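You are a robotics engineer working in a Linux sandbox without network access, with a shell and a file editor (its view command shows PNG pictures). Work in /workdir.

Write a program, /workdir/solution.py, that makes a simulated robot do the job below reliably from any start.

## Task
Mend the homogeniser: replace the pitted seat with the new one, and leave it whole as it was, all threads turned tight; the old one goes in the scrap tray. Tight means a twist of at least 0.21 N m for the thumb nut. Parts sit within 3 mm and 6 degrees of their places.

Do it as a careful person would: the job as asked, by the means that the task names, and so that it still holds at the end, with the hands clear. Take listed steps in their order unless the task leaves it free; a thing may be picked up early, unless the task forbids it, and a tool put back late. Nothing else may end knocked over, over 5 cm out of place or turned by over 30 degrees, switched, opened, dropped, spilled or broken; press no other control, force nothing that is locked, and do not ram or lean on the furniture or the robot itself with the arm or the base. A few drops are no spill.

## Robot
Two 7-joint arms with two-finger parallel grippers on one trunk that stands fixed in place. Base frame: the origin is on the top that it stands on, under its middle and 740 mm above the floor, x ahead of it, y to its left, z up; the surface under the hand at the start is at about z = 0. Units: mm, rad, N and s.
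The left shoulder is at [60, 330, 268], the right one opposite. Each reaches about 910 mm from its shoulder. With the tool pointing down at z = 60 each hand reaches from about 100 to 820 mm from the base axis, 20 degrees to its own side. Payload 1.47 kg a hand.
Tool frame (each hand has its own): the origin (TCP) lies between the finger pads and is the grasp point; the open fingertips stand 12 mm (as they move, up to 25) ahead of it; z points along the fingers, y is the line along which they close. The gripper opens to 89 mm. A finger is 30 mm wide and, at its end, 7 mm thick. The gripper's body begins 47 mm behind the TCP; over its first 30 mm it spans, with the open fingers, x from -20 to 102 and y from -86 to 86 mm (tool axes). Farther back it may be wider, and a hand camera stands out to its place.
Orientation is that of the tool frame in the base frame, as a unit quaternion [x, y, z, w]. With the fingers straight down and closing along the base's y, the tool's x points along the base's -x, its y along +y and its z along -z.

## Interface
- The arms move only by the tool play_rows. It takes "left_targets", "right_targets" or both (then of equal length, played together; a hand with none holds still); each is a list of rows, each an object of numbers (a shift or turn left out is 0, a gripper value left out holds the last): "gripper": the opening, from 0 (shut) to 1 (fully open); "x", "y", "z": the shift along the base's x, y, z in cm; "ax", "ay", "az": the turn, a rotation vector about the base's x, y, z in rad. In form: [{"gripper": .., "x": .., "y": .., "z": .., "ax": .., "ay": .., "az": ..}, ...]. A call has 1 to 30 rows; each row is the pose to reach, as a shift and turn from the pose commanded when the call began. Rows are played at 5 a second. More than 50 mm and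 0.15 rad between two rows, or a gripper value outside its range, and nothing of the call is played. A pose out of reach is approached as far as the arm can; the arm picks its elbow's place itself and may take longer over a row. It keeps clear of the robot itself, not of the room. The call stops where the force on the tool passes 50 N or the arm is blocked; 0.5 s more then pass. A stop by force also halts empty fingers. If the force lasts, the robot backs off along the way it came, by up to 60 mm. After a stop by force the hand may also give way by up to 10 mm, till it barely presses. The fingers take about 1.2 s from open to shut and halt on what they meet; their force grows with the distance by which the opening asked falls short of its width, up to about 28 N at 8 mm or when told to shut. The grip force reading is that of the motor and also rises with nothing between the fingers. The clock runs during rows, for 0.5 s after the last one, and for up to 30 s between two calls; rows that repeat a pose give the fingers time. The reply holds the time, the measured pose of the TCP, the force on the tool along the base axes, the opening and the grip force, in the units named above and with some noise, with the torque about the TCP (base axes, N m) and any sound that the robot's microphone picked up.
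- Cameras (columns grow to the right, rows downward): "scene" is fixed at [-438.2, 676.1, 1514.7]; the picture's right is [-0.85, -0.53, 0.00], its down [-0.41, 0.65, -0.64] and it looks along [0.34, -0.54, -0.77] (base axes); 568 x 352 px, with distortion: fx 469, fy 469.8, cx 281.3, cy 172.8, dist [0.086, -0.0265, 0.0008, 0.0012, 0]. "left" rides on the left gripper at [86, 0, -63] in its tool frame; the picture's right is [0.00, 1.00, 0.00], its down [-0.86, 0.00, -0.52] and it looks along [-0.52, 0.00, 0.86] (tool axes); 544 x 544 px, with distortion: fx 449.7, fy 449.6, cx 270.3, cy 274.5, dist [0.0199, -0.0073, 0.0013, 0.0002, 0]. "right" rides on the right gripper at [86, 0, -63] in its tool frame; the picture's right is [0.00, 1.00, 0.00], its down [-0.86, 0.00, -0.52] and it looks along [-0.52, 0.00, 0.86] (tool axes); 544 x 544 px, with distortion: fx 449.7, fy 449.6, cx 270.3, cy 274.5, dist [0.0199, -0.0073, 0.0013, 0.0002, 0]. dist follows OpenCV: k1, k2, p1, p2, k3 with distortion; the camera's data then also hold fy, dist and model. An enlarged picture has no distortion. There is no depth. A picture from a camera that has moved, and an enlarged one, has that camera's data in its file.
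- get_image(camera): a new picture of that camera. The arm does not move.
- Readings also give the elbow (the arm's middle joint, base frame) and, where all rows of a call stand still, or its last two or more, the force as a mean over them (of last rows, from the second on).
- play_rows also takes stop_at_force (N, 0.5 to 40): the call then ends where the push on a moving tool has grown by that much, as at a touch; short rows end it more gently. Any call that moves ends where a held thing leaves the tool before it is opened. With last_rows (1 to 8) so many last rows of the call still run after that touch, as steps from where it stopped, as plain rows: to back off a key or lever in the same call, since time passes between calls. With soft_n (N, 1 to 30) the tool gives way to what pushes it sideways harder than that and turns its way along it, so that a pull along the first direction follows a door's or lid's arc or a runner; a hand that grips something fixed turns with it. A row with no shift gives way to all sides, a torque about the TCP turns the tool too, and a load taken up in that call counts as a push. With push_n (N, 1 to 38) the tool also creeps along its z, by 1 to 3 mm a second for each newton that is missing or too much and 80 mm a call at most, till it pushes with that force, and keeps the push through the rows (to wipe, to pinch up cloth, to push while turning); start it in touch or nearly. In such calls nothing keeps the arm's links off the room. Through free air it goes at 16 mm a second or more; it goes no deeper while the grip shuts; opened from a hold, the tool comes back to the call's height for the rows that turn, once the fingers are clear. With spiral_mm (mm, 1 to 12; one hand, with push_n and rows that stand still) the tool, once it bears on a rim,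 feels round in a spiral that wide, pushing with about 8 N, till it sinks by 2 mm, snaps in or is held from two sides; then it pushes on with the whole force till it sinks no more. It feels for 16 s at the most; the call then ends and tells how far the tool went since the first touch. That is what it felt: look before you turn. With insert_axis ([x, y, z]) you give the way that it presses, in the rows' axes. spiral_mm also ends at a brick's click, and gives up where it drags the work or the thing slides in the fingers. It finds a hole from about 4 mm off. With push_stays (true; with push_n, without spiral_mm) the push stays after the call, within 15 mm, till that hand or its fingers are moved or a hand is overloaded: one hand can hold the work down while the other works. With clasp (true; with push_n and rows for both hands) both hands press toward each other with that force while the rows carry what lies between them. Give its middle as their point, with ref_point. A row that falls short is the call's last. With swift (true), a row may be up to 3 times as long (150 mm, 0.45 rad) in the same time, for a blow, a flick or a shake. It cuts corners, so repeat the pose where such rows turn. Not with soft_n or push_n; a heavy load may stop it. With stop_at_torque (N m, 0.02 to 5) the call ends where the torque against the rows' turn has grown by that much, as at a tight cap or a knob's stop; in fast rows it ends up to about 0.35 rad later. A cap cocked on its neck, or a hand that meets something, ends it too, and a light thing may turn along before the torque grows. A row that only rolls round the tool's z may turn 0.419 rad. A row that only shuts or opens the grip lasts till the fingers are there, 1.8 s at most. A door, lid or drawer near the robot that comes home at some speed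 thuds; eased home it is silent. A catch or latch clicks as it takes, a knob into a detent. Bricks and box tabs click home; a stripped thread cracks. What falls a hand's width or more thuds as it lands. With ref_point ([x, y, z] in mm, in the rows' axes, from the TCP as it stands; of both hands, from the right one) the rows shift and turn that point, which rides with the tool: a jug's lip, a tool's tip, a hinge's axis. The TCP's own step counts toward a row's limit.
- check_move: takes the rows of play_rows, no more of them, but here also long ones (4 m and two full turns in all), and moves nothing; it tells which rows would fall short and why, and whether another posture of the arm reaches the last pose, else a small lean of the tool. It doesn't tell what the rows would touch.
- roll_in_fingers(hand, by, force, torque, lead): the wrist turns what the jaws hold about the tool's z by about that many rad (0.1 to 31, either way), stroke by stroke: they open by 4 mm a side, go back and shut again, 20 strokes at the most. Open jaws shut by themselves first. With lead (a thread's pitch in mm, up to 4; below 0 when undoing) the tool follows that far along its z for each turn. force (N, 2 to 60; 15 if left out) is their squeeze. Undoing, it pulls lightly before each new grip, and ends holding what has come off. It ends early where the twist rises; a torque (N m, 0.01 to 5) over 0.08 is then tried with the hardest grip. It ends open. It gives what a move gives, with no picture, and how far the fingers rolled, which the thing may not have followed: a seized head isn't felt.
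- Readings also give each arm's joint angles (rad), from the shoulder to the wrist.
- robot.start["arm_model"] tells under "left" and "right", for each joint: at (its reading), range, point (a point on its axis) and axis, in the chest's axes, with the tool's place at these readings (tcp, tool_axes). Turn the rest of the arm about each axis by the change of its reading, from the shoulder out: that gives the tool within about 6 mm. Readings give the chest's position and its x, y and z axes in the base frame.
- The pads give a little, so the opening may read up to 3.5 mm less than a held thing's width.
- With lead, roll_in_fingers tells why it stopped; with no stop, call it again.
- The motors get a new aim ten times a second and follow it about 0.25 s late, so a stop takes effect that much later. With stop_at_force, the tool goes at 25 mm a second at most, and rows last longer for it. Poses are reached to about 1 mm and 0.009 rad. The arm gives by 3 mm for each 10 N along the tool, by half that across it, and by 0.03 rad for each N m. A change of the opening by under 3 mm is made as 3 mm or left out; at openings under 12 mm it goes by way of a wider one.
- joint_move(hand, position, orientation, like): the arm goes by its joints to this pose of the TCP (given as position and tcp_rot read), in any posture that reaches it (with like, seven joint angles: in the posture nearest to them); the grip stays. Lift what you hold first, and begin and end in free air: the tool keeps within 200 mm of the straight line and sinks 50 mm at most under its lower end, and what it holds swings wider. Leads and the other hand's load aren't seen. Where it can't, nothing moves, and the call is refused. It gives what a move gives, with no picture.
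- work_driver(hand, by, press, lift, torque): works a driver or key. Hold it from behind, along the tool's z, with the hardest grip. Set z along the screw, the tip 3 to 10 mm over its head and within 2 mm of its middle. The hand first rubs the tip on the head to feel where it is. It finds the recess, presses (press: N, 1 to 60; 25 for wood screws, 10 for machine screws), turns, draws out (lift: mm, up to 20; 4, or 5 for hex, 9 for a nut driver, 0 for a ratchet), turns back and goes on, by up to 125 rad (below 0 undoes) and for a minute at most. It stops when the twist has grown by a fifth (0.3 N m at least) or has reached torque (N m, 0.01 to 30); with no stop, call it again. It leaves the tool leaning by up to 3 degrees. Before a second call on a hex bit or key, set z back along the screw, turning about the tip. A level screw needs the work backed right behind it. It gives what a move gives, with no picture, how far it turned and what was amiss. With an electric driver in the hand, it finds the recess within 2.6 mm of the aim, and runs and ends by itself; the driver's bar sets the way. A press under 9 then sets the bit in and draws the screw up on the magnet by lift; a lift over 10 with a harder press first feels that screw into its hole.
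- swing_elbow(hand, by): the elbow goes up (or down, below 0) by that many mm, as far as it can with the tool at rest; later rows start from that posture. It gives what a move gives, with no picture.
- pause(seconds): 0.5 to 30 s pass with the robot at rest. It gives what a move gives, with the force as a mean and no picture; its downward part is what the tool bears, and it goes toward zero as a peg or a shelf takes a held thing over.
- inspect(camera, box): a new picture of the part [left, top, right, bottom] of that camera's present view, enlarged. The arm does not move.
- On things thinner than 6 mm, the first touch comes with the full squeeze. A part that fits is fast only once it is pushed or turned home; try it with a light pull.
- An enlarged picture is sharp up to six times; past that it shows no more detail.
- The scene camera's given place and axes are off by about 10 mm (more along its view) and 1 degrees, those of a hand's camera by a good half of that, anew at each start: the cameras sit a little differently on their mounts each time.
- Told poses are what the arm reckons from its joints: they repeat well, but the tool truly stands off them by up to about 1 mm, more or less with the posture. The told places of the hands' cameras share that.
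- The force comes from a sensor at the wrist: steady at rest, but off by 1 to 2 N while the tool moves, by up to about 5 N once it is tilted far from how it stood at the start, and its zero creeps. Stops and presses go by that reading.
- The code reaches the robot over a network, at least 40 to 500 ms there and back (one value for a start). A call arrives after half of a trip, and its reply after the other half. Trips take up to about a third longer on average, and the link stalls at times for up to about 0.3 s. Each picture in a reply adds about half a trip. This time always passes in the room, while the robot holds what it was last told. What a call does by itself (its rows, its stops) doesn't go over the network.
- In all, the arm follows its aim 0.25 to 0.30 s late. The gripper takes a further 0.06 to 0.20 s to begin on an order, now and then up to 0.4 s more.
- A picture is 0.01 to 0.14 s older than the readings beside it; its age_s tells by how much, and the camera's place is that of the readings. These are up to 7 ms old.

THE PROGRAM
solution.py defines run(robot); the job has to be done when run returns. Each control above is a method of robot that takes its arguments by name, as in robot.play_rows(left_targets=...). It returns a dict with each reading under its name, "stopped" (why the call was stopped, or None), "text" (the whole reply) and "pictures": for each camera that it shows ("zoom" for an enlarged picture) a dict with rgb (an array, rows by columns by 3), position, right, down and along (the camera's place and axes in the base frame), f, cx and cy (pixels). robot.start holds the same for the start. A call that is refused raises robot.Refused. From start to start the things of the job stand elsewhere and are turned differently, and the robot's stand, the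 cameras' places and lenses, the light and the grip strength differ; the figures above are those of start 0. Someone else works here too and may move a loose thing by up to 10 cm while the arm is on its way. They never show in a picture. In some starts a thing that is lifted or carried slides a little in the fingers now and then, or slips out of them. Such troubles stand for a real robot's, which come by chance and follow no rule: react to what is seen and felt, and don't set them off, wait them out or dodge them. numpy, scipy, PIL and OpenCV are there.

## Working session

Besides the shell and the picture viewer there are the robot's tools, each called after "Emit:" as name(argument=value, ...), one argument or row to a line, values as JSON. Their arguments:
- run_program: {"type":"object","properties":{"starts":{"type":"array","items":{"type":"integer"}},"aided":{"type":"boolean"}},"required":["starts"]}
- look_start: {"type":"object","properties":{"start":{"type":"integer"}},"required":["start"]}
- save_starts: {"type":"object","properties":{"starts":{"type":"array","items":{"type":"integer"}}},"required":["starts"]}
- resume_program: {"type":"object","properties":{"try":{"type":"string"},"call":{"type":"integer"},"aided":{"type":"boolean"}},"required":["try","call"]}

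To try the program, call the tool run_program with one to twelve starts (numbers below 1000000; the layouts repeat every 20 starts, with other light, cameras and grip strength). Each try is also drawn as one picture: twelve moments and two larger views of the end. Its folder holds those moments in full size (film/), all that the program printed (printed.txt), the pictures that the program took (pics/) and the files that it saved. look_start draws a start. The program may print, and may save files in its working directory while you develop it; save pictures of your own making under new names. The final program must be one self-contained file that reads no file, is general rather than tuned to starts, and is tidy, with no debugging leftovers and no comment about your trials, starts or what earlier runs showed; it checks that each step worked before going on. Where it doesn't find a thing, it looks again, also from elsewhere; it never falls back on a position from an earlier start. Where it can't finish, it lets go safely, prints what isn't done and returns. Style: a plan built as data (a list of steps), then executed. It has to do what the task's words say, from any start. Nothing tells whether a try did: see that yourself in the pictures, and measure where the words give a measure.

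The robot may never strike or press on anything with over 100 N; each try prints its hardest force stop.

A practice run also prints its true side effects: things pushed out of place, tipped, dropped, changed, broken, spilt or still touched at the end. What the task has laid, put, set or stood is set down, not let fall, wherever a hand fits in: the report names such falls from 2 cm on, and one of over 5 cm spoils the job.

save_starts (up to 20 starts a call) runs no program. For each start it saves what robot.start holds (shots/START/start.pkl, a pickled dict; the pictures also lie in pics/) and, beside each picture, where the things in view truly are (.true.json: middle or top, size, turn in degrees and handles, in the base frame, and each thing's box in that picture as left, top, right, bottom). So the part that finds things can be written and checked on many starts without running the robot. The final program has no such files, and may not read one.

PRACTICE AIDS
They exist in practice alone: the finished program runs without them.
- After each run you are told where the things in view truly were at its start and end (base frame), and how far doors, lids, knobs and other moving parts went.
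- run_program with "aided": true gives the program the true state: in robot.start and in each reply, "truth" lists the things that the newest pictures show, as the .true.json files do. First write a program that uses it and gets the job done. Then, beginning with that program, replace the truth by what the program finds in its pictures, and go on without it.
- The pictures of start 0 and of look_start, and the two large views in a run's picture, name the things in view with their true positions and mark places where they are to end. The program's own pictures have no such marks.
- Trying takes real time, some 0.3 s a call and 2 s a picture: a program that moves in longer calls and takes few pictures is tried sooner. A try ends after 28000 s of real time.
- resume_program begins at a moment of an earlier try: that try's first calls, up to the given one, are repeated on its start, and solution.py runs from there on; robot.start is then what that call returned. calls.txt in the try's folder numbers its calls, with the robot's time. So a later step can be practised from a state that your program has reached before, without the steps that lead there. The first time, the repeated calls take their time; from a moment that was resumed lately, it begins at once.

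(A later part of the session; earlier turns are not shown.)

```bash
cd /workdir; cat src/0_head.py src/1_geometry.py src/2_vision.py
```

```text
"""Mends the homogeniser: takes it apart, swaps the pitted seat for the new one and builds it up again.

Things are found by drawing models of their edges onto the pictures of the hand cameras. The job is the list
PLAN at the end of this file. Each step looks before it acts, checks what it did, and is tried again if needed.
Lengths are in mm and angles in degrees, unless a name says otherwise; a pose is a 4 x 4 matrix.
"""
import copy
import itertools

import cv2
import numpy as np
from scipy import ndimage, optimize
from scipy.spatial.transform import Rotation


class Trouble(Exception):
    """A step did not go as it should."""


# ------------------------------------------------------------------------------------------------ geometry

inverse = np.linalg.inv


def frame(position=(0, 0, 0), rotation=None):
    pose = np.eye(4)
    pose[:3, 3] = position
    if rotation is not None:
        pose[:3, :3] = rotation.as_matrix()
    return pose


def shift(x=0.0, y=0.0, z=0.0):
    return frame((x, y, z))


def spin(axis, degrees):
    return frame(rotation=Rotation.from_euler(axis, degrees, degrees=True))


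def upright(x, y, z, yaw):
    return shift(x, y, z) @ spin("z", yaw)


def pointing_down(x, y, z, yaw, pitch=0.0):
    """A pose of the tool with its camera on the side that the yaw names; a pitch raises that side."""
    return upright(x, y, z, yaw) @ spin("x", 180) @ spin("y", pitch)


def at_height(pose, z):
    return shift(z=z - pose[2, 3]) @ pose


def turned(pose, degrees):
    """The pose turned about the vertical through its origin."""
    return upright(*pose[:3, 3], degrees) @ shift(*-pose[:3, 3]) @ pose


def nudge(step):
    """The pose for a shift and a rotation vector (rad)."""
    return frame(step[:3], Rotation.from_rotvec(step[3:]))


def step_between(start, end):
    """The shift and the rotation vector (rad), in the base's axes, that lead from one pose to the other."""
    return np.r_[end[:3, 3] - start[:3, 3], Rotation.from_matrix(end[:3, :3] @ start[:3, :3].T).as_rotvec()]


def stepped(pose, step):
    return frame(pose[:3, 3] + step[:3], Rotation.from_rotvec(step[3:]) * Rotation.from_matrix(pose[:3, :3]))


def line(start, end, mm, radians=0.1):
    """Poses from start (left out) to end, no farther apart than given."""
    step = step_between(start, end)
    count = int(np.ceil(max(np.linalg.norm(step[:3]) / mm, np.linalg.norm(step[3:]) / radians, 0.5)))
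    return [stepped(start, step * k / count) for k in range(1, count + 1)]


def apply(pose, points):
    return np.asarray(points, float) @ pose[:3, :3].T + pose[:3, 3]


def wrap(degrees):
    return (degrees + 180.0) % 360.0 - 180.0


def yaw_of(pose):
    return np.degrees(np.arctan2(pose[1, 0], pose[0, 0]))


def heading_of(tool):
    """The side on which a tool has its camera, whatever its pitch."""
    return np.degrees(np.arctan2(tool[0, 1], -tool[1, 1]))


def tilt_of(pose):
    return np.degrees(np.arccos(np.clip(pose[2, 2], -1, 1)))


def lean_of(pose):
    """The side to which a tilted pose leans."""
    return np.degrees(np.arctan2(pose[1, 2], pose[0, 2]))


def apart(one, other):
    """The level distance between two poses."""
    return np.linalg.norm(one[:2, 3] - other[:2, 3])


def unit(vectors):
    return vectors / np.maximum(np.linalg.norm(vectors, axis=-1, keepdims=True), 1e-9)


def grid(half, step, heights=(0,)):
    """Shifts that cover a square round the origin, at each of the heights."""
    across = np.arange(-(half // step), half // step + 1) * step
    return np.array(list(itertools.product(across, across, heights)), float)


# ------------------------------------------------------------------------------------------------ shapes
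# A shape lists its edges as points with tangents, and tells which points it hides from an eye.
# Its weight says how much its edges count when a model is drawn onto a picture.

def slab_crossing(low, high, start, step):
    step = np.where(np.abs(step) < 1e-9, 1e-9, step)
    a, b = (low - start) / step, (high - start) / step
    return np.minimum(a, b), np.maximum(a, b)


def round_edge(x, z, radius, spacing):
    angle = np.linspace(0, 2 * np.pi, max(16, int(2 * np.pi * radius / spacing)), endpoint=False)
    c, s = np.cos(angle), np.sin(angle)
    return np.c_[x + radius * c, radius * s, z + 0 * c], np.c_[-s, c, 0 * c]


def straight_edge(start, end, spacing):
    start, end = np.asarray(start, float), np.asarray(end, float)
    count = max(2, int(np.linalg.norm(end - start) / spacing))
    share = (np.arange(count) + 0.5)[:, None] / count
    return start + share * (end - start), np.tile(unit(end - start), (count, 1))


class Box:
    def __init__(self, length, width, foot, top, x=0.0, y=0.0, weight=1.0):
        self.low = np.array([x - length / 2, y - width / 2, foot])
        self.high = np.array([x + length / 2, y + width / 2, top])
        self.weight = weight

    def edges(self, eye, spacing):
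        lines = []
        for axis, *others in ((0, 1, 2), (1, 0, 2), (2, 0, 1)):
            for ends in itertools.product((self.low, self.high), repeat=2):
                start, end = self.low.copy(), self.high.copy()
                for k, corner in zip(others, ends):
                    start[k] = end[k] = corner[k]
                lines.append(straight_edge(start, end, 2 * spacing))
        return lines

    def hides(self, points, eye):
        near, far = slab_crossing(self.low + 0.15, self.high - 0.15, points, eye - points)
        return np.maximum(near.max(1), 0) < np.minimum(far.min(1), 1)


class Round:
    """A cylinder along z, with a chamfer round its top."""

    def __init__(self, radius, foot, top, x=0.0, chamfer=0.0, weight=1.0):
        self.radius, self.foot, self.top, self.chamfer, self.weight = radius, foot, top, chamfer, weight
        self.centre = np.array([x, 0.0])

    def edges(self, eye, spacing):
        lines = [round_edge(self.centre[0], self.foot, self.radius, spacing),
                 round_edge(self.centre[0], self.top, self.radius - self.chamfer, spacing)]
        towards = eye[:2] - self.centre
        reach = np.linalg.norm(towards)
        if reach > 1.2 * self.radius:
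            for side in (-1, 1):
                angle = np.arctan2(towards[1], towards[0]) + side * np.arccos(self.radius / reach)
                x, y = self.centre + self.radius * np.array([np.cos(angle), np.sin(angle)])
                lines.append(straight_edge((x, y, self.foot), (x, y, self.top - self.chamfer), spacing))
        return lines

    def hides(self, points, eye):
        start, step = points[:, :2] - self.centre, (eye - points)[:, :2]
        a, b = np.maximum((step ** 2).sum(1), 1e-9), (start * step).sum(1)
        square = b ** 2 - a * ((start ** 2).sum(1) - (self.radius - 0.15) ** 2)
        root = np.sqrt(np.maximum(square, 0))
        near, far = slab_crossing(self.foot + 0.15, self.top - 0.15, points[:, 2], eye[2] - points[:, 2])
        near, far = np.maximum(near, (-b - root) / a), np.minimum(far, (root - b) / a)
        return (square > 0) & (np.maximum(near, 0) < np.minimum(far, 1))


class Hole:
    """The mouth of a hole in a face at the given height."""

    def __init__(self, radius, height, x=0.0, weight=1.0):
        self.radius, self.height, self.x, self.weight = radius, height, x, weight

    def edges(self, eye, spacing):
        return [round_edge(self.x, self.height, self.radius, spacing / 2)]

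    def hides(self, points, eye):
        return np.zeros(len(points), bool)


class Rim(Hole):
    """The straight sides of an open tray's rim."""

    def __init__(self, length, width, height, corner, weight=1.0):
        self.half, self.height, self.corner, self.weight = np.array([length, width]) / 2, height, corner, weight

    def edges(self, eye, spacing):
        (x, y), z, corner = self.half, self.height, self.corner
        return [straight_edge(*ends, 2 * spacing) for side in (-1, 1) for ends in (
            ((corner - x, side * y, z), (x - corner, side * y, z)),
            ((side * x, corner - y, z), (side * x, y - corner, z)))]


class Placed:
    """A shape at a pose."""

    def __init__(self, shape, pose, weight=1.0):
        self.shape, self.pose, self.back, self.weight = shape, pose, inverse(pose), weight * shape.weight

    def edges(self, eye, spacing):
        return [(apply(self.pose, points), tangents @ self.pose[:3, :3].T)
                for points, tangents in self.shape.edges(apply(self.back, eye), spacing)]

    def hides(self, points, eye):
        return self.shape.hides(apply(self.back, points), apply(self.back, eye))


def hidden(shapes, points, eye):
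    return np.any([np.zeros(len(points), bool)] + [shape.hides(points, eye) for shape in shapes], axis=0)


def points_on(shapes, spacing=3.0):
    return np.vstack([points for shape in shapes for points, _ in shape.edges(np.zeros(3), spacing)])


# ------------------------------------------------------------------------------------------------ seeing

# The least and the most of log(red / green), log(blue / green) and log(brightness), against the bare bench.
COLOURS = {
    "bench": ((-0.035, -0.035, -0.45), (0.035, 0.035, 0.35)),
    "red": ((0.65, -0.6, -2.0), (2.5, 0.3, 0.6)),
    "green": ((-2.5, -1.2, -1.5), (-0.35, -0.25, 0.6)),
    "tan": ((0.06, -0.7, -1.5), (0.3, -0.13, 0.8)),
    "rust": ((0.2, -1.2, -2.2), (0.65, -0.25, 0.5)),
    "blue": ((-1.2, 0.2, -2.5), (0.1, 1.8, 0.6)),
    "black": ((-0.2, -0.2, -4.0), (0.2, 0.2, -0.15)),
    "steel": ((-0.3, -0.22, -1.3), (0.15, 0.2, 2.0)),
}
EDGE_CONTRAST = 0.3     # the step in tone that counts as half an edge
MODEL_ERROR = 0.5       # by which a true edge may stand off its model


def camera_pose(picture):
    axes = np.array([picture["right"], picture["down"], picture["along"]], float).T
    return frame(picture["position"], Rotation.from_matrix(axes))


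class View:
    """A picture, the true pose of its camera, the shapes that stand before it, and the bench's colour in it.

    Its grain tells for each pixel how clearly an edge runs there, by a vector at twice its normal's angle.
    """

    def __init__(self, picture, pose, screens=(), white=None):
        self.rgb = np.asarray(picture["rgb"], np.float32)
        self.pose, self.eye, self.screens = pose, pose[:3, 3], screens
        self.focal = np.array([picture["f"], picture.get("fy", picture["f"])])
        self.centre = np.array([picture["cx"], picture["cy"]])
        self.distortion = np.asarray(picture.get("dist", np.zeros(5)), float)
        self.tones = cv2.GaussianBlur(np.sqrt(self.rgb + 12), (0, 0), 0.8)
        self.levels = np.log(cv2.GaussianBlur(self.rgb, (0, 0), 2) + 4)
        slope = np.hypot(*np.gradient(self.levels[..., 1]))
        self.plain = cv2.GaussianBlur(slope, (0, 0), 2) < 0.012
        self.white = self.bench_colour() if white is None else white
        dx, dy = (cv2.Sobel(self.tones, cv2.CV_32F, *order, scale=0.125) for order in ((1, 0), (0, 1)))
        xx, yy, xy = (dx * dx).sum(2), (dy * dy).sum(2), (dx * dy).sum(2)
        steep = np.sqrt(xx + yy)
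        sharp = 2.5 * np.maximum(steep - cv2.GaussianBlur(steep, (0, 0), 2), 0.05 * steep)     # shadows are soft
        self.grain = unit(np.dstack([xx - yy, 2 * xy])) * (sharp ** 2 / (sharp ** 2 + EDGE_CONTRAST ** 2))[..., None]

    def project(self, points):
        local = (np.asarray(points, float) - self.eye) @ self.pose[:3, :3]
        depth = np.maximum(local[..., 2], 1.0)
        x, y = np.clip(local[..., 0] / depth, -1.5, 1.5), np.clip(local[..., 1] / depth, -1.5, 1.5)
        k1, k2, p1, p2, k3 = self.distortion
        square = x * x + y * y
        radial = 1 + square * (k1 + square * (k2 + square * k3))
        bent = np.stack([x * radial + 2 * p1 * x * y + p2 * (square + 2 * x * x),
                         y * radial + 2 * p2 * x * y + p1 * (square + 2 * y * y)], -1)
        return bent * self.focal + self.centre

    def contains(self, pixels):
        return ((pixels >= 3) & (pixels <= np.array(self.rgb.shape[1::-1]) - 4)).all(-1)

    def shows(self, points, others=()):
        return self.contains(self.project(points)) & ~hidden([*self.screens, *others], points, self.eye)

    def pick(self, image, points):
        """What the image holds in the pixels that show the points."""
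        pixels = np.clip(np.rint(self.project(points)), 0, np.array(self.rgb.shape[1::-1]) - 1).astype(int)
        return image[pixels[..., 1], pixels[..., 0]]

    def bench_colour(self):
        """The colour of the plain area that covers the most ground in front of the robot."""
        areas, _ = ndimage.label(ndimage.binary_opening(self.plain, iterations=4))
        ground = grid(380, 8) * (0.45, 1, 0) + (270, 0, 0)
        found = self.pick(areas, ground[self.shows(ground)])
        return np.median(self.levels[areas == np.bincount(found[found > 0], minlength=2).argmax()], axis=0)

    def coloured(self, colour):
        red, green, blue = np.moveaxis(self.levels - self.white, 2, 0)
        low, high = COLOURS[colour]
        hue = np.dstack([red - green, blue - green, green])
        return ((hue > low) & (hue < high)).all(2)

    def bare(self):
        return ndimage.binary_opening(self.coloured("bench") & self.plain, iterations=6)

    def outline(self, shapes, pose):
        """The edges of a body that face this view: their points, their normals in the picture and their weights."""
        eye = apply(inverse(pose), self.eye)
        parts = [(points, tangents, np.full(len(points), shape.weight))
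                 for shape in shapes if shape.weight for points, tangents in shape.edges(eye, 1.0)]
        points, tangents, weights = (np.concatenate(column) for column in zip(*parts))
        keep = ~hidden(shapes, points, eye)
        points, ahead = apply(pose, points[keep]), apply(pose, (points + 0.1 * tangents)[keep])
        along = unit(self.project(ahead) - self.project(points))
        lengths = np.linalg.norm(np.cross(unit(ahead - points), unit(points - self.eye)), axis=1)
        return points, np.c_[-along[:, 1], along[:, 0]], weights[keep] * lengths

    def without(self, shapes):
        """The view with the edges of the shapes, and of the fingers, rubbed out."""
        rubbed, view = np.zeros(self.rgb.shape[:2], bool), copy.copy(self)
        points = np.vstack([points for shape in (*shapes, *self.screens) for points, _ in shape.edges(self.eye, 0.3)])
        pixels = self.project(points[~hidden([*shapes, *self.screens], points, self.eye)])
        rubbed[tuple(np.rint(pixels[self.contains(pixels)]).astype(int).T[::-1])] = True
        view.grain = self.grain * ~ndimage.binary_dilation(rubbed, iterations=3)[..., None]
        return view

    def nearest_edges(self, pixels, normals, reach):
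        """For each pixel, how far along its normal the best edge lies, and how clear that is (0 to 1)."""
        offsets = np.arange(-np.ceil(reach) - 1.5, np.ceil(reach) + 1.6, 0.5)
        across = pixels[:, None] + offsets[None, :, None] * normals[:, None]
        sideways = np.c_[normals[:, 1], -normals[:, 0]][:, None]
        profile = sum(sample(self.tones, across + k * sideways) for k in (-1.2, 0, 1.2)) / 3
        slope = np.linalg.norm(profile[:, 2:] - profile[:, :-2], axis=2)
        before, here, after, offsets = slope[:, :-2], slope[:, 1:-1], slope[:, 2:], offsets[2:-2]
        clear = here / (here + EDGE_CONTRAST)
        merit = ((here >= before) & (here > after)) * clear * np.exp(-(offsets / reach) ** 2)
        rows, best = np.arange(len(pixels)), merit.argmax(1)
        before, here, after = before[rows, best], here[rows, best], after[rows, best]
        fine = 0.25 * (after - before) / np.maximum(2 * here - before - after, 1e-6)
        misses = offsets[best] + np.clip(fine, -0.25, 0.25)
        grain = unit(sample(self.grain, (pixels + misses[:, None] * normals)[None])[0])
        aligned = np.clip(((grain * doubled(normals)).sum(1) - 0.4) / 0.4, 0, 1)
        return misses, clear[rows, best] * (merit[rows, best] > 0) * aligned


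def doubled(normals):
    x, y = normals.T
    return np.c_[x * x - y * y, 2 * x * y]


def overall(matches, normals, weights):
    """The mean of how well a body's edges match. Both directions must count, or a line could pass for the body."""
    shares = weights[:, None] * (normals @ np.linalg.eigh(normals.T * weights @ normals)[1]) ** 2 + 1e-9
    return np.sqrt(np.maximum(matches @ shares / shares.sum(0), 0).prod(-1))


def sample(image, pixels):
    pixels = pixels.astype(np.float32)
    return cv2.remap(image, pixels[..., 0], pixels[..., 1], cv2.INTER_LINEAR, borderMode=cv2.BORDER_REPLICATE)


def patches(shifts, size):
    """The shifts in groups, within which a body looks much the same."""
    keys = np.rint(shifts[:, :2] / size) @ (1000, 1)
    return [shifts[keys == key] for key in np.unique(keys)]


def search(view, shapes, trials, blur, others=(), count=8):
    """Slides a body about and returns the few best placings; each trial is a pose and the shifts to try with it."""
    grain, found = cv2.GaussianBlur(view.grain, (0, 0), blur), []
    for pose, some in ((pose, some) for pose, shifts in trials for some in patches(shifts, view.eye[2] / 4)):
        middle = some.mean(0)
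        points, normals, weights = view.outline(shapes, shift(*middle) @ pose)
        open_to_view = np.flatnonzero(~hidden(others, points, view.eye))
        if len(open_to_view) < 12:
            continue
        few = open_to_view[np.linspace(0, len(open_to_view) - 1, min(len(open_to_view), 160)).astype(int)]
        pixels = view.project(points[few][None] + (some - middle)[:, None])
        matches = np.einsum("spk,pk->sp", sample(grain, pixels), doubled(normals[few])) * view.contains(pixels)
        scores = overall(matches, normals[few], weights[few])
        found += [(scores[k], shift(*some[k]) @ pose) for k in np.argsort(-scores)[:30]]
    best, corners = [], points_on(shapes, 20)
    for _, pose in sorted(found, key=lambda item: -item[0]):
        pixels = view.project(apply(pose, corners))
        if all(np.abs(pixels - other).max() > 2.5 * blur for _, other in best):
            best.append((pose, pixels))
        if len(best) == count:
            break
    return [pose for pose, _ in best]


def fit(view, shapes, pose, leeway, others, reach, axes, least_shown):
    """Draws a body's edges onto those in the view, from up to reach pixels off.

    The leeway tells how far the pose may go along and about the given axes; a 0 keeps that part as it is.
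    Returns the pose and the share of its edges that the view bears out. Hidden edges do not count against it,
    as long as the share least_shown is left.
    """
    stiffness = 1 / np.maximum(np.r_[leeway[:3], np.radians(leeway[3:])], 1e-6) ** 2
    slack = max(1.0, MODEL_ERROR * view.focal[0] / np.linalg.norm(pose[:3, 3] - view.eye))
    gone, support = np.zeros(6), 0.0
    for near in np.r_[np.geomspace(reach, 1.5 * slack, 6), 1.5 * slack]:
        points, normals, weights = view.outline(shapes, pose)
        shown, whole = view.shows(points, others), weights.sum()
        if shown.sum() < 12:
            return pose, 0.0
        points, normals, weights = points[shown], normals[shown], weights[shown]
        pivot = shift(*pose[:3, 3] - axes[:3, 3]) @ axes
        pixels, local = view.project(points), apply(inverse(pivot), points)
        slopes = np.transpose([((view.project(apply(pivot @ nudge(1e-4 * axis), local)) - pixels) * normals).sum(1)
                               for axis in np.eye(6)]) * 1e4
        misses, clear = view.nearest_edges(pixels, normals, near)
        step = np.zeros(6)
        for _ in range(8):
            heed = slopes.T * weights * clear ** 2 / (1 + ((misses - slopes @ step) / max(0.5, near / 3)) ** 2)
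            step = np.linalg.solve(heed @ slopes + np.diag(stiffness), heed @ misses - stiffness * gone)
        gone += step
        pose = pivot @ nudge(step) @ inverse(pivot) @ pose
        borne = np.minimum(clear / 0.5, 1) * (np.abs(misses - slopes @ step) < slack)
        support = overall(borne, normals, weights) * min(1, weights.sum() / (least_shown * whole))
    return pose, support


def hand_eye(sightings, points, guess):
    """From pairs of a camera's pose and the pose at which it saw an upright body on the bench, works out
    the change of the camera's pose on its mount, and the body's pose, with which they all agree."""

    def unpack(values):
        return nudge(values[:6]), guess @ upright(values[6], values[7], 0, values[8])

    def image(camera, pose):
        local = apply(inverse(camera) @ pose, points)
        return 450 * local[:, :2] / local[:, 2:]

    def misses(values):
        change, pose = unpack(values)
        pixels = [image(camera @ change, pose) - image(camera, seen) for camera, seen in sightings]
        return np.r_[np.ravel(pixels) / np.sqrt(len(points)), values[:3] / 20, values[3:6] / 0.04]

    return unpack(optimize.least_squares(misses, np.zeros(9), x_scale=[1] * 3 + [0.01] * 3 + [1] * 3).x)
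```

```bash
cd /workdir; cat src/3_things.py src/4_scene.py
```

```text
# ------------------------------------------------------------------------------------------------ things

STUD_TOP = 121.0        # heights on the block count from the bench
THREAD_START = 113.5    # where a nut's foot rests before the thread takes it
PITCH = 1.25
TRAY_FLOOR = 4.0


class Thing:
    """What is known of a thing. Its frame has the origin in the middle of its foot and x along its length.

    width is what the fingers span, grasp the height of the TCP over its foot. It belongs on its base at the
    pose home, and gets there by sliding down as far as slide.
    """

    def __init__(self, name, shapes, colour, width=0.0, grasp=130.0, base=None, home=None, slide=0.0):
        self.name, self.shapes, self.colour, self.width, self.grasp = name, shapes, colour, width, grasp
        self.base, self.home, self.slide = base, home, slide
        self.on, self.offset = base, home       # the thing or hand that bears it, and its pose there
        self.fallen = False                     # whether it was let fall, and so may lie in any way
        self.dead_ends = []                     # places where it seemed to be, but was not
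        self.screwed = 0.0                      # how far it has gone down a thread, by the count of its turns
        self.points = points_on(shapes)
        self.middle = (self.points.min(0) + self.points.max(0)) / 2
        self.core = self.middle + 0.7 * (self.points - self.middle)
        self.radius = np.linalg.norm(self.points[:, :2], axis=1).max()
        self.round = not any(isinstance(shape, Box) for shape in shapes)
        self.reversible = "seat" in name or name == "yoke"      # whether its top and its foot are alike

    @property
    def pose(self):
        return self.offset if self.on is None else self.on.pose @ self.offset

    @property
    def place(self):
        return self.base.pose @ self.home

    @property
    def fitted(self):
        """Whether it is on its base, though maybe not right down."""
        return self.base is not None and self.on is self.base

    @property
    def centre(self):
        return apply(self.pose, self.middle)

    @property
    def bottom(self):
        return apply(self.pose, self.points)[:, 2].min()

    @property
    def tipped(self):
        return tilt_of(self.pose) > 12

    @property
    def on_its_side(self):
        return not self.round and tilt_of(self.pose) > 60

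    @property
    def parked(self):
        """Whether it stands upright on the bench or in a tray."""
        return not self.fitted and tilt_of(self.pose) < 3 and self.bottom < TRAY_FLOOR + 2

    def put(self, pose, on=None):
        self.on, self.offset = on, pose if on is None else inverse(on.pose) @ pose

    def chain(self):
        """The things that bear it, from the lowest up, and itself."""
        return (self.on.chain() if isinstance(self.on, Thing) else []) + [self]

    def is_home(self):
        """Whether it sits within 3 mm and 6 degrees of its place; it cannot lie deeper than that."""
        off = inverse(self.place) @ self.pose
        askew = 0 if self.round else abs(wrap(2 * yaw_of(off))) / 2
        return self.fitted and np.linalg.norm((*off[:2, 3], max(off[2, 3], 0))) < 3 and max(tilt_of(off), askew) < 6

    def attitudes(self, way):
        """Its poses, with the middle at the origin, when "standing" or "lying" on the flat, or "perched" on others."""
        if not self.round:
            leans = {"standing": [("y", 0)], "lying": [("x", 90), ("x", -90)],
                     "perched": zip("yyyyyxx", (-22, -10, 0, 10, 22, -20, 20))}
            turns = range(-90, 90, 6)
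        else:
            angles = {"standing": [0], "lying": [90] if self.reversible else [41, 90, 180],
                      "perched": [0, 20, 40, 65, 90] + ([] if self.reversible else [135, 180])}
            leans = {way: [("y", angle) for angle in angles[way]]}
            turns = range(0, 360, 20 if way == "perched" else 10)
        before = 0 if self.offset is None else yaw_of(self.pose)
        return [spin("z", before + turn) @ spin(axis, lean) @ shift(*-self.middle) for axis, lean in leans[way]
                for turn in (turns if lean % 180 or not self.round else [0])]


def make_things():
    ends = (-40, 40)
    tray = [Rim(130, 110, 17, 8), Box(126, 106, 0, TRAY_FLOOR, weight=0),
            *(Box(128, 3, 0, 17, y=y, weight=0) for y in (-52.5, 52.5)),
            *(Box(3, 108, 0, 17, x=x, weight=0) for x in (-62.5, 62.5))]
    seat = [Round(12, 0, 17, weight=0.4), Hole(12, 17, weight=0.3), Hole(11, 18, weight=0.3), Hole(3, 18), Hole(3, 0)]
    nut = [Round(8, 0, 5.5), Round(14.4, 5.5, 17), Hole(4.2, 17), Hole(4.2, 0)]
    block = Thing("block", [Box(170, 120, 0, 8.5), Box(111.6, 60, 8.5, 29.6), Hole(12.5, 29.6, weight=0),
                            *(Round(3.9, 30, 100, x, weight=0.5) for x in ends),
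                            *(Round(3.9, 100, STUD_TOP, x, chamfer=1) for x in ends)], "steel")
    guide = Thing("guide", [Box(106, 38, 0, 28), *(Hole(5, z, x) for x in ends for z in (0, 28))], "tan",
                  38, 37.5, block, shift(z=30), 91)
    plunger = Thing("plunger", [Round(6, 0, 20), Round(13, 20, 28), Round(4.3, 28, 70, chamfer=1.3)], "steel",
                    8, 78, guide, shift(z=12), 16)
    things = {thing.name: thing for thing in (
        block, guide, plunger,
        Thing("spring", [Round(10, 2, 22), Hole(6, 22)], "blue", 21, 32, plunger, shift(z=28), 42),
        Thing("yoke", [Box(106, 26, 0, 12), *(Hole(5, z, x) for x in (0, *ends) for z in (0, 12))], "steel",
              26, 26.5, block, shift(z=94), 27),
        Thing("first nut", nut, "black", 29, 27.5, block, shift(40, 0, 106), 15),
        Thing("second nut", nut, "black", 29, 27.5, block, shift(-40, 0, 106), 15),
        Thing("pitted seat", seat, "rust", 24, 32.5, block, shift(z=24), 6),
        Thing("new seat", seat, "steel", 24, 32.5, block, shift(z=24), 6),
        Thing("scrap tray", tray, "red"),
        Thing("spares tray", tray, "green"))}
    things["new seat"].on, things["new seat"].offset = things["spares tray"], shift(z=TRAY_FLOOR)
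    return things


# ------------------------------------------------------------------------------------------------ the scene

PLAIN = 0.58    # the score from which no other ways of resting are tried
SURE = 0.42     # the least score for which a thing counts as seen
LIKELY = 0.35   # the least score for which a find is followed up
WAYS = (("standing", 0.0), ("lying", 0.03), ("perched", 0.1))   # in which a thing may rest, and the doubt of each


class Scene:
    """Where the things are believed to be, and the ways to check that against a view."""

    def __init__(self):
        self.things, self.bench = make_things(), Bench()
        self.trays = [self.things["scrap tray"], self.things["spares tray"]]

    def known(self):
        return [thing for thing in self.things.values() if thing.chain()[0].offset is not None]

    def load(self, thing):
        """The thing and all that it bears."""
        return [other for other in self.things.values() if thing in other.chain()]

    def besides(self, thing):
        return [other for other in self.known() if thing not in other.chain()]

    def whole(self, thing):
        """The shapes of the thing and of all that it bears, in its frame."""
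        return thing.shapes + [Placed(shape, other.offset) for other in self.things.values() if other.on is thing
                               for shape in self.whole(other)]

    def tray_at(self, pose):
        return next((tray for tray in self.trays if tray.offset is not None
                     and (np.abs(inverse(tray.pose) @ pose)[:2, 3] < (61, 51)).all()), None)

    def shapes_of(self, things):
        return [Placed(shape, thing.pose) for thing in things for shape in thing.shapes]

    def recognise(self, view, thing, trials, leeway, blur=1.5, axes=np.eye(4), with_load=False):
        """The best fit to the thing's edges and colour that the trials lead to, and its score (0 to 1)."""
        shapes = self.whole(thing) if with_load else thing.shapes
        others = self.shapes_of(other for other in (self.besides(thing) if with_load else self.known())
                                if other is not thing)
        coloured, best = view.coloured(thing.colour), (None, 0.0)
        for pose in search(view, shapes, trials, blur, others):
            pose, support = fit(view, shapes, pose, leeway, others, 2 + 2 * blur, axes, 0.6 if with_load else 0.35)
            core = apply(pose, thing.core)
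            core = core[view.shows(core, others)]
            share = view.pick(coloured, core).sum() / max(len(core), 1)
            best = max(best, (pose, support * min(1.0, share / 0.5)), key=lambda item: item[1])
        return best

    def in_fingers(self, view, thing):
        axes, middle = thing.on.pose, shift(*thing.middle)
        shifts = apply(axes, grid(8, 1, (-0.6, 0.6))[:, (0, 2, 1)]) - axes[:3, 3]
        trials = [(thing.pose @ middle @ spin("y", pitch) @ inverse(middle), shifts)
                  for pitch in ((0, -9, 9) if thing.round else (0, -5, 5, -10, 10))]
        leeway = (3, 1, 1, 0, 0.5, 0) if thing.round else (3, 1, 1, 0, 2, 0.5)
        return self.recognise(view, thing, trials, leeway, axes=axes)

    def on_base(self, view, thing):
        trials = [(thing.place @ shift(z=z), grid(0, 1, range(-3, 3))) for z in np.arange(0, thing.slide + 3, 6)]
        leeway = (1, 0.1, 3, 0, 0, 0) if thing.round else (1, 1, 3, 1, 1, 1)
        pose, score = self.recognise(view, thing, trials, leeway, axes=spin("z", yaw_of(view.pose)))
        return pose, score if score and pose[2, 3] > thing.place[2, 3] - 5 else 0.0

    def standing(self, view, thing):
        turns = (0,) if thing.round else (0, -3, 3)
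        trials = [(turned(thing.pose, turn), grid(10, 1)) for turn in turns]
        return self.recognise(view, thing, trials, (3, 3, 0, 0, 0, max(turns)))

    def anywhere(self, view, thing, way):
        """Tries the thing, at rest on whatever is known to be there, wherever the view shows its colour."""
        blur = 2.5 if thing.base else 3.0
        step = (3 if way == "perched" else 1.5) * blur * view.eye[2] / view.focal[0]
        likely = ndimage.binary_closing(view.coloured(thing.colour) & ~view.bare(), iterations=6 if thing.base else 12)
        spots = grid(1.3 * view.eye[2], step) + (*view.eye[:2], 0)
        relief = self.bench.relief(self.besides(thing) if thing.base else [])
        if thing.base:
            spots = spots[self.bench.at(ndimage.binary_dilation(self.bench.bare, iterations=4), spots)]
        if way == "perched":
            spots = spots[self.bench.at(self.bench.widened(relief, thing.radius) > TRAY_FLOOR + 1, spots)]
        for taken in thing.dead_ends + [other.centre for other in self.besides(thing) if other.shapes is thing.shapes]:
            spots = spots[np.linalg.norm((spots - taken)[:, :2], axis=1) > 15]
        trials, ground = [], self.bench.at(relief, spots)
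        for pose in thing.attitudes(way):
            body = apply(pose, thing.points)
            some = spots + np.outer(ground - body[:, 2].min(), (0, 0, 1))
            if way == "perched":
                body = body[::len(body) // 40 + 1] * (0.7, 0.7, 1)
                some[:, 2] = np.maximum(some[:, 2], (self.bench.at(relief, spots[:, None] + body) - body[:, 2]).max(1))
            some = some[view.pick(likely, some) & ((ground < TRAY_FLOOR + 1) | (way == "perched"))]
            trials.append((pose, some[view.shows(some)]))
        if not thing.base:
            leeway = (8, 8, 5, 0.5, 0.5, 5)
        elif way == "perched":
            leeway = (8, 8, 0 if thing.round else 5, 10, 10, 10)
        else:
            leeway = (8, 8, 0, 0, 0, 10)
        return self.recognise(view, thing, trials, leeway, blur, with_load=True)

    def confirm(self, view, thing):
        """Looks for the thing close to where it is believed to be, and notes its pose if it is there."""
        where = self.in_fingers if isinstance(thing.on, Hand) else self.on_base if thing.fitted else self.standing
        pose, score = where(view, thing)
        if score > SURE:
            thing.put(pose, thing.on)
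        return score > SURE

    def discover(self, views, thing):
        """Looks for the thing all over the views, and notes the likeliest pose, if there is any."""
        finds = []
        for view in views:
            unexplained = view.without(self.shapes_of(self.besides(thing)))
            for way, doubt in WAYS if thing.base else WAYS[:1]:
                if thing.base and any(score > PLAIN for score, _, _ in finds):
                    break
                pose, score = self.anywhere(unexplained, thing, way)
                if score and (way != "perched" or apply(pose, thing.points)[:, 2].min() > -2.5):
                    finds.append((score - doubt, pose, None))
            if thing.base:
                pose, score = self.on_base(view, thing)
                finds.append((score + 0.03, pose, thing.base))
        score, pose, base = max(finds, key=lambda item: item[0], default=(0, None, None))
        if score < (LIKELY if thing.base else SURE):
            return False
        if thing.base:
            thing.put(pose, base or self.tray_at(pose))
            thing.fallen |= not (thing.parked or thing.fitted)
        else:
            thing.put(upright(*pose[:2, 3], 0, yaw_of(pose)))
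        return True


class Bench:
    """A map of the bench from above. Whatever has not been seen to be bare counts as tall."""

    CELL = 4.0
    TALL = 270.0
    ROBOT = ((0, 0, 68), (60, 330, 130), (60, -330, 130))   # x, y and radius of the post and of the arms' feet

    def __init__(self):
        x, y = np.meshgrid(np.arange(-300, 900, self.CELL), np.arange(-1000, 1000, self.CELL), indexing="ij")
        self.cells = np.dstack([x, y, 0 * x])
        self.bare = np.zeros(x.shape, bool)
        self.robot = np.any([np.hypot(x - ahead, y - aside) < radius for ahead, aside, radius in self.ROBOT], axis=0)

    def index(self, points):
        cells = np.rint((points[..., :2] - self.cells[0, 0, :2]) / self.CELL)
        return np.clip(cells, 0, np.array(self.bare.shape) - 1).astype(np.int32)

    def at(self, layer, points):
        return layer[tuple(np.moveaxis(self.index(points), -1, 0))]

    def under(self, points):
        corners = cv2.convexHull(np.ascontiguousarray(self.index(points)[:, ::-1]))
        return cv2.fillConvexPoly(np.zeros(self.bare.shape, np.uint8), corners, 1) > 0

    def learn(self, views, things):
        """Notes what the views show to be bare; the known things and their shadows stand on bare bench, too."""
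        cells = self.cells.reshape(-1, 3)
        for view in views:
            self.bare |= (view.shows(cells) & view.pick(view.bare(), cells)).reshape(self.bare.shape)
        for thing in things:
            self.bare |= ndimage.distance_transform_edt(~self.under(apply(thing.pose, thing.points))) * self.CELL < 40
        self.bare = ~ndimage.binary_opening(~self.bare, iterations=3, border_value=1)

    def relief(self, things, margin=0.0):
        """How high the things stand in each cell, or within the margin of it."""
        ground = np.zeros(self.bare.shape)
        for thing in things:
            for shape in (shape for shape in thing.shapes if not isinstance(shape, Hole)):
                points = apply(thing.pose, points_on([shape], 10))
                ground = np.maximum(ground, self.under(points) * points[:, 2].max())
        return self.widened(ground, margin)

    def heights(self, things, margin=0.0):
        """The relief, together with the robot and all that is unknown."""
        return np.maximum(self.relief(things, margin), self.widened(self.TALL * (self.robot | ~self.bare), margin))

    def widened(self, ground, margin):
        return ndimage.maximum_filter(ground, 2 * int(margin / self.CELL) + 1)

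    def lowest(self, ground, body, pose):
        """The height of the pose at which the body (points in its frame) would touch down."""
        points = apply(pose, body)
        return pose[2, 3] + (self.at(ground, points) - points[:, 2]).max()

    def room(self, things):
        """How much bare bench there is round each cell, with those things on it."""
        return ndimage.distance_transform_edt(self.heights(things) == 0) * self.CELL

    def spots(self, things, room):
        """Places with so much room round them."""
        return self.cells[::5, ::5][self.room(things)[::5, ::5] > room]
```

```bash
cd /workdir; cat src/5_hand.py src/7_plan.py
```

```text
# ------------------------------------------------------------------------------------------------ hands

FULL_GAP = 88.8


def fingertip(gap):
    """How far the fingertips stand ahead of the TCP."""
    return 25 - 13 * (gap / FULL_GAP) ** 2


def fingers(gap):
    """The fingers as boxes in the tool's frame, widening towards the wrist."""
    return [Box(30, thick, -47, ahead, y=side * (gap + thick) / 2)
            for side in (-1, 1) for thick, ahead in ((8, fingertip(gap)), (15, 0), (28, -20))]


def hull(gap):
    """Points round the whole hand, in the tool's frame: fingers, body, camera with its bracket, and wrist."""
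    return points_on(fingers(gap) + [Box(44, gap + 84, -77, -47), Box(42, 50, -90, -47, x=81),
                                     Box(40, 50, -90, -67, x=40), Box(80, 80, -250, -120)], 5)


class Hand:
    """One arm: its readings, the pose last commanded (aim), its camera and what it holds."""

    def __init__(self, robot, side):
        self.robot, self.side = robot, side
        self.sign = 1 if side == "left" else -1
        self.shoulder = shift(60, 330 * self.sign)
        self.rest = pointing_down(330, 620 * self.sign, 400, 0)
        self.posture = [*robot.start[f"{side}_joint angles"][:6], 0.0]
        self.note(robot.start)
        self.aim = self.arrival = self.pose     # arrival is where its last journey through free air ended
        self.camera = inverse(self.pose) @ camera_pose(robot.start["pictures"][side])   # in the tool's frame
        self.white = None
        self.held, self.span = None, 0.0
        self.failures = []      # poses of the tool that this arm could not get to

    def note(self, reply):
        side = self.side
        self.pose = frame(reply[f"{side}_position"], Rotation.from_quat(reply[f"{side}_tcp_rot"]))
        self.gap = reply[f"{side}_finger_gap"]
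        self.bend, self.wrist = np.degrees(reply[f"{side}_joint angles"][5:]) * (1, self.sign)

    def look(self):
        picture = self.robot.get_image(camera=self.side)["pictures"][self.side]
        view = View(picture, self.pose @ self.camera, [Placed(box, self.pose) for box in fingers(self.gap)], self.white)
        self.white = view.white
        return view

    def bearing(self, pose):
        return np.degrees(np.arctan2(*(pose - self.shoulder)[1::-1, 3]))

    def winding(self, pose):
        """About how far the wrist is turned from the middle of its range in that pose."""
        return wrap(heading_of(pose) - self.bearing(pose))

    def turn_to(self, pose):
        """The turn about the vertical that leads to the pose without passing the wrist's limit."""
        now = self.wrist + wrap(self.winding(self.aim) - self.wrist)
        return self.winding(pose) - now + wrap(self.bearing(pose) - self.bearing(self.aim))

    def stretch(self, pose):
        """How awkward the pose is for this arm: near 0 where it is easy, over 1 where it is hardly in reach,
        too near to either shoulder, or so that the fingers point outward and the wrist hangs low."""
        distance, slant = apart(pose @ shift(z=-150), self.shoulder), pose[:2, 2]
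        outward = max(0, slant @ unit((pose - self.shoulder)[:2, 3])) * np.linalg.norm(slant)
        near = (195 / max(distance, 1)) ** 8 + (205 / max(apart(pose, shift(20, -290 * self.sign)), 1)) ** 12
        return (distance / 690) ** 6 + distance / 4000 + near + (outward / 0.35) ** 4

    def strain(self, pose):
        """The stretch, and more for a wrist near its limit or a camera near the other arm."""
        room = apart(pose @ shift(x=95), shift(60, -330 * self.sign))
        return self.stretch(pose) + (self.winding(pose) / 140) ** 4 + (110 / max(room, 1)) ** 8

    def rows(self, poses, gap=None):
        rows, turn = [], np.zeros(3)
        for pose in poses:
            step = step_between(self.aim, pose)
            turn = min(step[3:], step[3:] - 2 * np.pi * unit(step[3:]), key=lambda way: np.linalg.norm(way - turn))
            rows.append(dict(zip(("x", "y", "z", "ax", "ay", "az"), map(float, (*step[:3] / 10, *turn)))))
        if gap is not None:
            rows[0]["gripper"] = float(np.clip(gap / FULL_GAP, 0, 1))
        return {f"{self.side}_targets": rows}

    def can_play(self, poses):
        some = poses[::-(len(poses) // 30 + 1)][::-1]
        return "fall short" not in self.robot.check_move(**self.rows(some))["text"]

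    def play(self, poses, gap=None, **guard):
        """Plays the poses as rows, and tells whether the guard (a stop at a force or torque) ended them."""
        for first in range(0, len(poses), 30):
            path = [self.aim] + poses[first:first + 30]
            reply = self.robot.play_rows(**self.rows(path[1:], gap), **guard)
            self.note(reply)
            stop = reply["stopped"]
            if stop:
                path = [pose for start, end in zip(path, path[1:]) for pose in line(start, end, 0.5, 0.01)]
            self.aim = min(path if stop else path[-1:], key=self.miss)
            short = self.miss(self.aim) > 4 and "out of reach" in reply["text"]
            if self.miss(self.aim) > 4:
                self.aim = self.pose
            if self.held and ("left the tool" in (stop or "") or abs(self.gap - self.span) > 5):
                raise Trouble(f"the {self.let_go(fallen=True).name} slipped out of the fingers")
            if (stop or short) and not (stop and (guard or gap is not None)):
                self.failures.append(self.aim)
                raise Trouble(f"the {self.side} hand could not go on ({stop or 'out of reach'})")
            if stop:
                return True
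        return False

    def miss(self, pose):
        return np.linalg.norm(step_between(pose, self.pose) * ([1] * 3 + [50] * 3))

    def move(self, pose, mm=25.0, gap=None, **guard):
        return self.play(line(self.aim, pose, mm), gap, **guard)

    def move_to_height(self, z, mm=25.0, **guard):
        return self.move(at_height(self.aim, z), mm, **guard)

    def arrive(self, goal):
        """Ends a journey. An elbow that has swung aside uses up the wrist's range, and is brought back up.
        In free air the hand is where it was told to be, so any drift of the aim can be taken out."""
        if abs(wrap(self.wrist - self.winding(self.aim))) > 25:
            self.note(self.robot.swing_elbow(hand=self.side, by=300))
        if self.miss(self.aim) > 1.5:
            self.aim = self.pose
        self.arrival = goal

    def unflip(self):
        """Lifts a wrist that has bent the wrong way clear of things, and brings it back to its usual posture."""
        ways = (line(self.aim, at_height(self.aim, z), 25) for z in range(420, 180, -40))
        self.play(next(filter(self.can_play, ways), []))
        goal = pointing_down(*self.aim[:2, 3], 420, self.bearing(self.aim))
        self.note(self.robot.joint_move(hand=self.side, position=goal[:3, 3].tolist(), like=self.posture,
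                                        orientation=Rotation.from_matrix(goal[:3, :3]).as_quat().tolist()))
        self.aim = self.pose

    def grip(self, gap):
        """Sets the fingers; a jolt halts them, so they get a second order then."""
        if self.play([self.aim], gap):
            self.play([self.aim], gap)

    def seize(self, thing):
        """Takes note that the shut fingers hold the thing; they have centred it and turned it their way."""
        least, most = (-14, 8) if thing.fallen and thing.round else (-4, 2.5)
        if not least < self.gap - thing.width < most:
            thing.dead_ends += [thing.centre] * thing.fallen
            raise Trouble(f"the fingers missed the {thing.name}")
        local = inverse(self.pose) @ thing.pose @ shift(*thing.middle)
        lean = spin("y", np.degrees(np.arctan2(local[0, 2], local[2, 2])) if thing.tipped and thing.round else 180)
        about = spin("z", 180 if thing.round or local[0, 0] > 0 else 0)
        thing.put(self.pose @ shift(local[0, 3], 0, local[2, 3]) @ lean @ about @ shift(*-thing.middle), self)
        self.held, self.span, thing.dead_ends = thing, self.gap, []

    def let_go(self, fallen=False):
        """Takes note that the thing has left the fingers: down onto its base if it was over it, else the bench."""
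        thing, self.held = self.held, None
        thing.fallen |= fallen
        if apart(thing.pose, thing.place) < 5:
            thing.put(thing.place, thing.base)
        else:
            thing.put(upright(*thing.centre[:2], 0, yaw_of(thing.pose)))
        return thing

    def feel(self):
        """Feels round for the hole that the held thing has just missed, and follows it in."""
        self.note(self.robot.play_rows(**self.rows([self.aim]), push_n=8, spiral_mm=4))
        self.aim = self.pose

    def turn(self, degrees, **guard):
        """Turns the tool about the vertical and follows a thread as it does so; above 0 undoes."""
        end = shift(z=PITCH * degrees / 360) @ turned(self.aim, degrees)
        return self.play(line(self.aim, end, 10, 0.4), **guard)

    def roll(self, degrees, twist):
        """Screws what is between the fingers down with the hardest grip; tells whether it came to take the twist."""
        reply = self.robot.roll_in_fingers(hand=self.side, by=np.radians(degrees), force=60, torque=twist, lead=PITCH)
        self.note(reply)
        self.aim = self.pose
        return "rose to the torque asked for" in (reply["stopped"] or "")


# ------------------------------------------------------------------------------------------------ the plan

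PLAN = [
    ("survey",),
    ("calibrate", "left"),
    ("calibrate", "right"),
    ("unscrew", "first nut"),
    ("unscrew", "second nut"),
    ("take_off", "yoke"),
    ("take_off", "guide"),
    ("scrap", "pitted seat"),
    ("fit", "new seat"),
    ("fit", "guide"),
    ("fit", "plunger"),
    ("fit", "spring"),
    ("fit", "yoke"),
    ("fit", "second nut"),
    ("fit", "first nut"),
    ("run_down", "first nut"),
    ("run_down", "second nut"),
    ("tighten", "second nut", "first nut"),
    ("inspect", "yoke", "first nut", "second nut"),
]
TRIES = 8


def run(robot):
    job = Job(robot)

    def attempt(action, *names):
        try:
            getattr(job, action)(*names)
            return True
        except (Trouble, robot.Refused) as trouble:
            print(f"{action.replace('_', ' ')} {', '.join(names)}: {trouble}")
            return False

    def perform(step):
        for _ in range(TRIES):
            if attempt(*step):
                return True
            if not any(map(attempt, ("free_hand", "free_hand", "set_down"))):
                break
        return False

    left = list(itertools.dropwhile(perform, PLAN))
    attempt("stand_clear")
    print("Not done: " + "; ".join(" ".join(step) for step in left) if left else "The homogeniser is mended.")
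```

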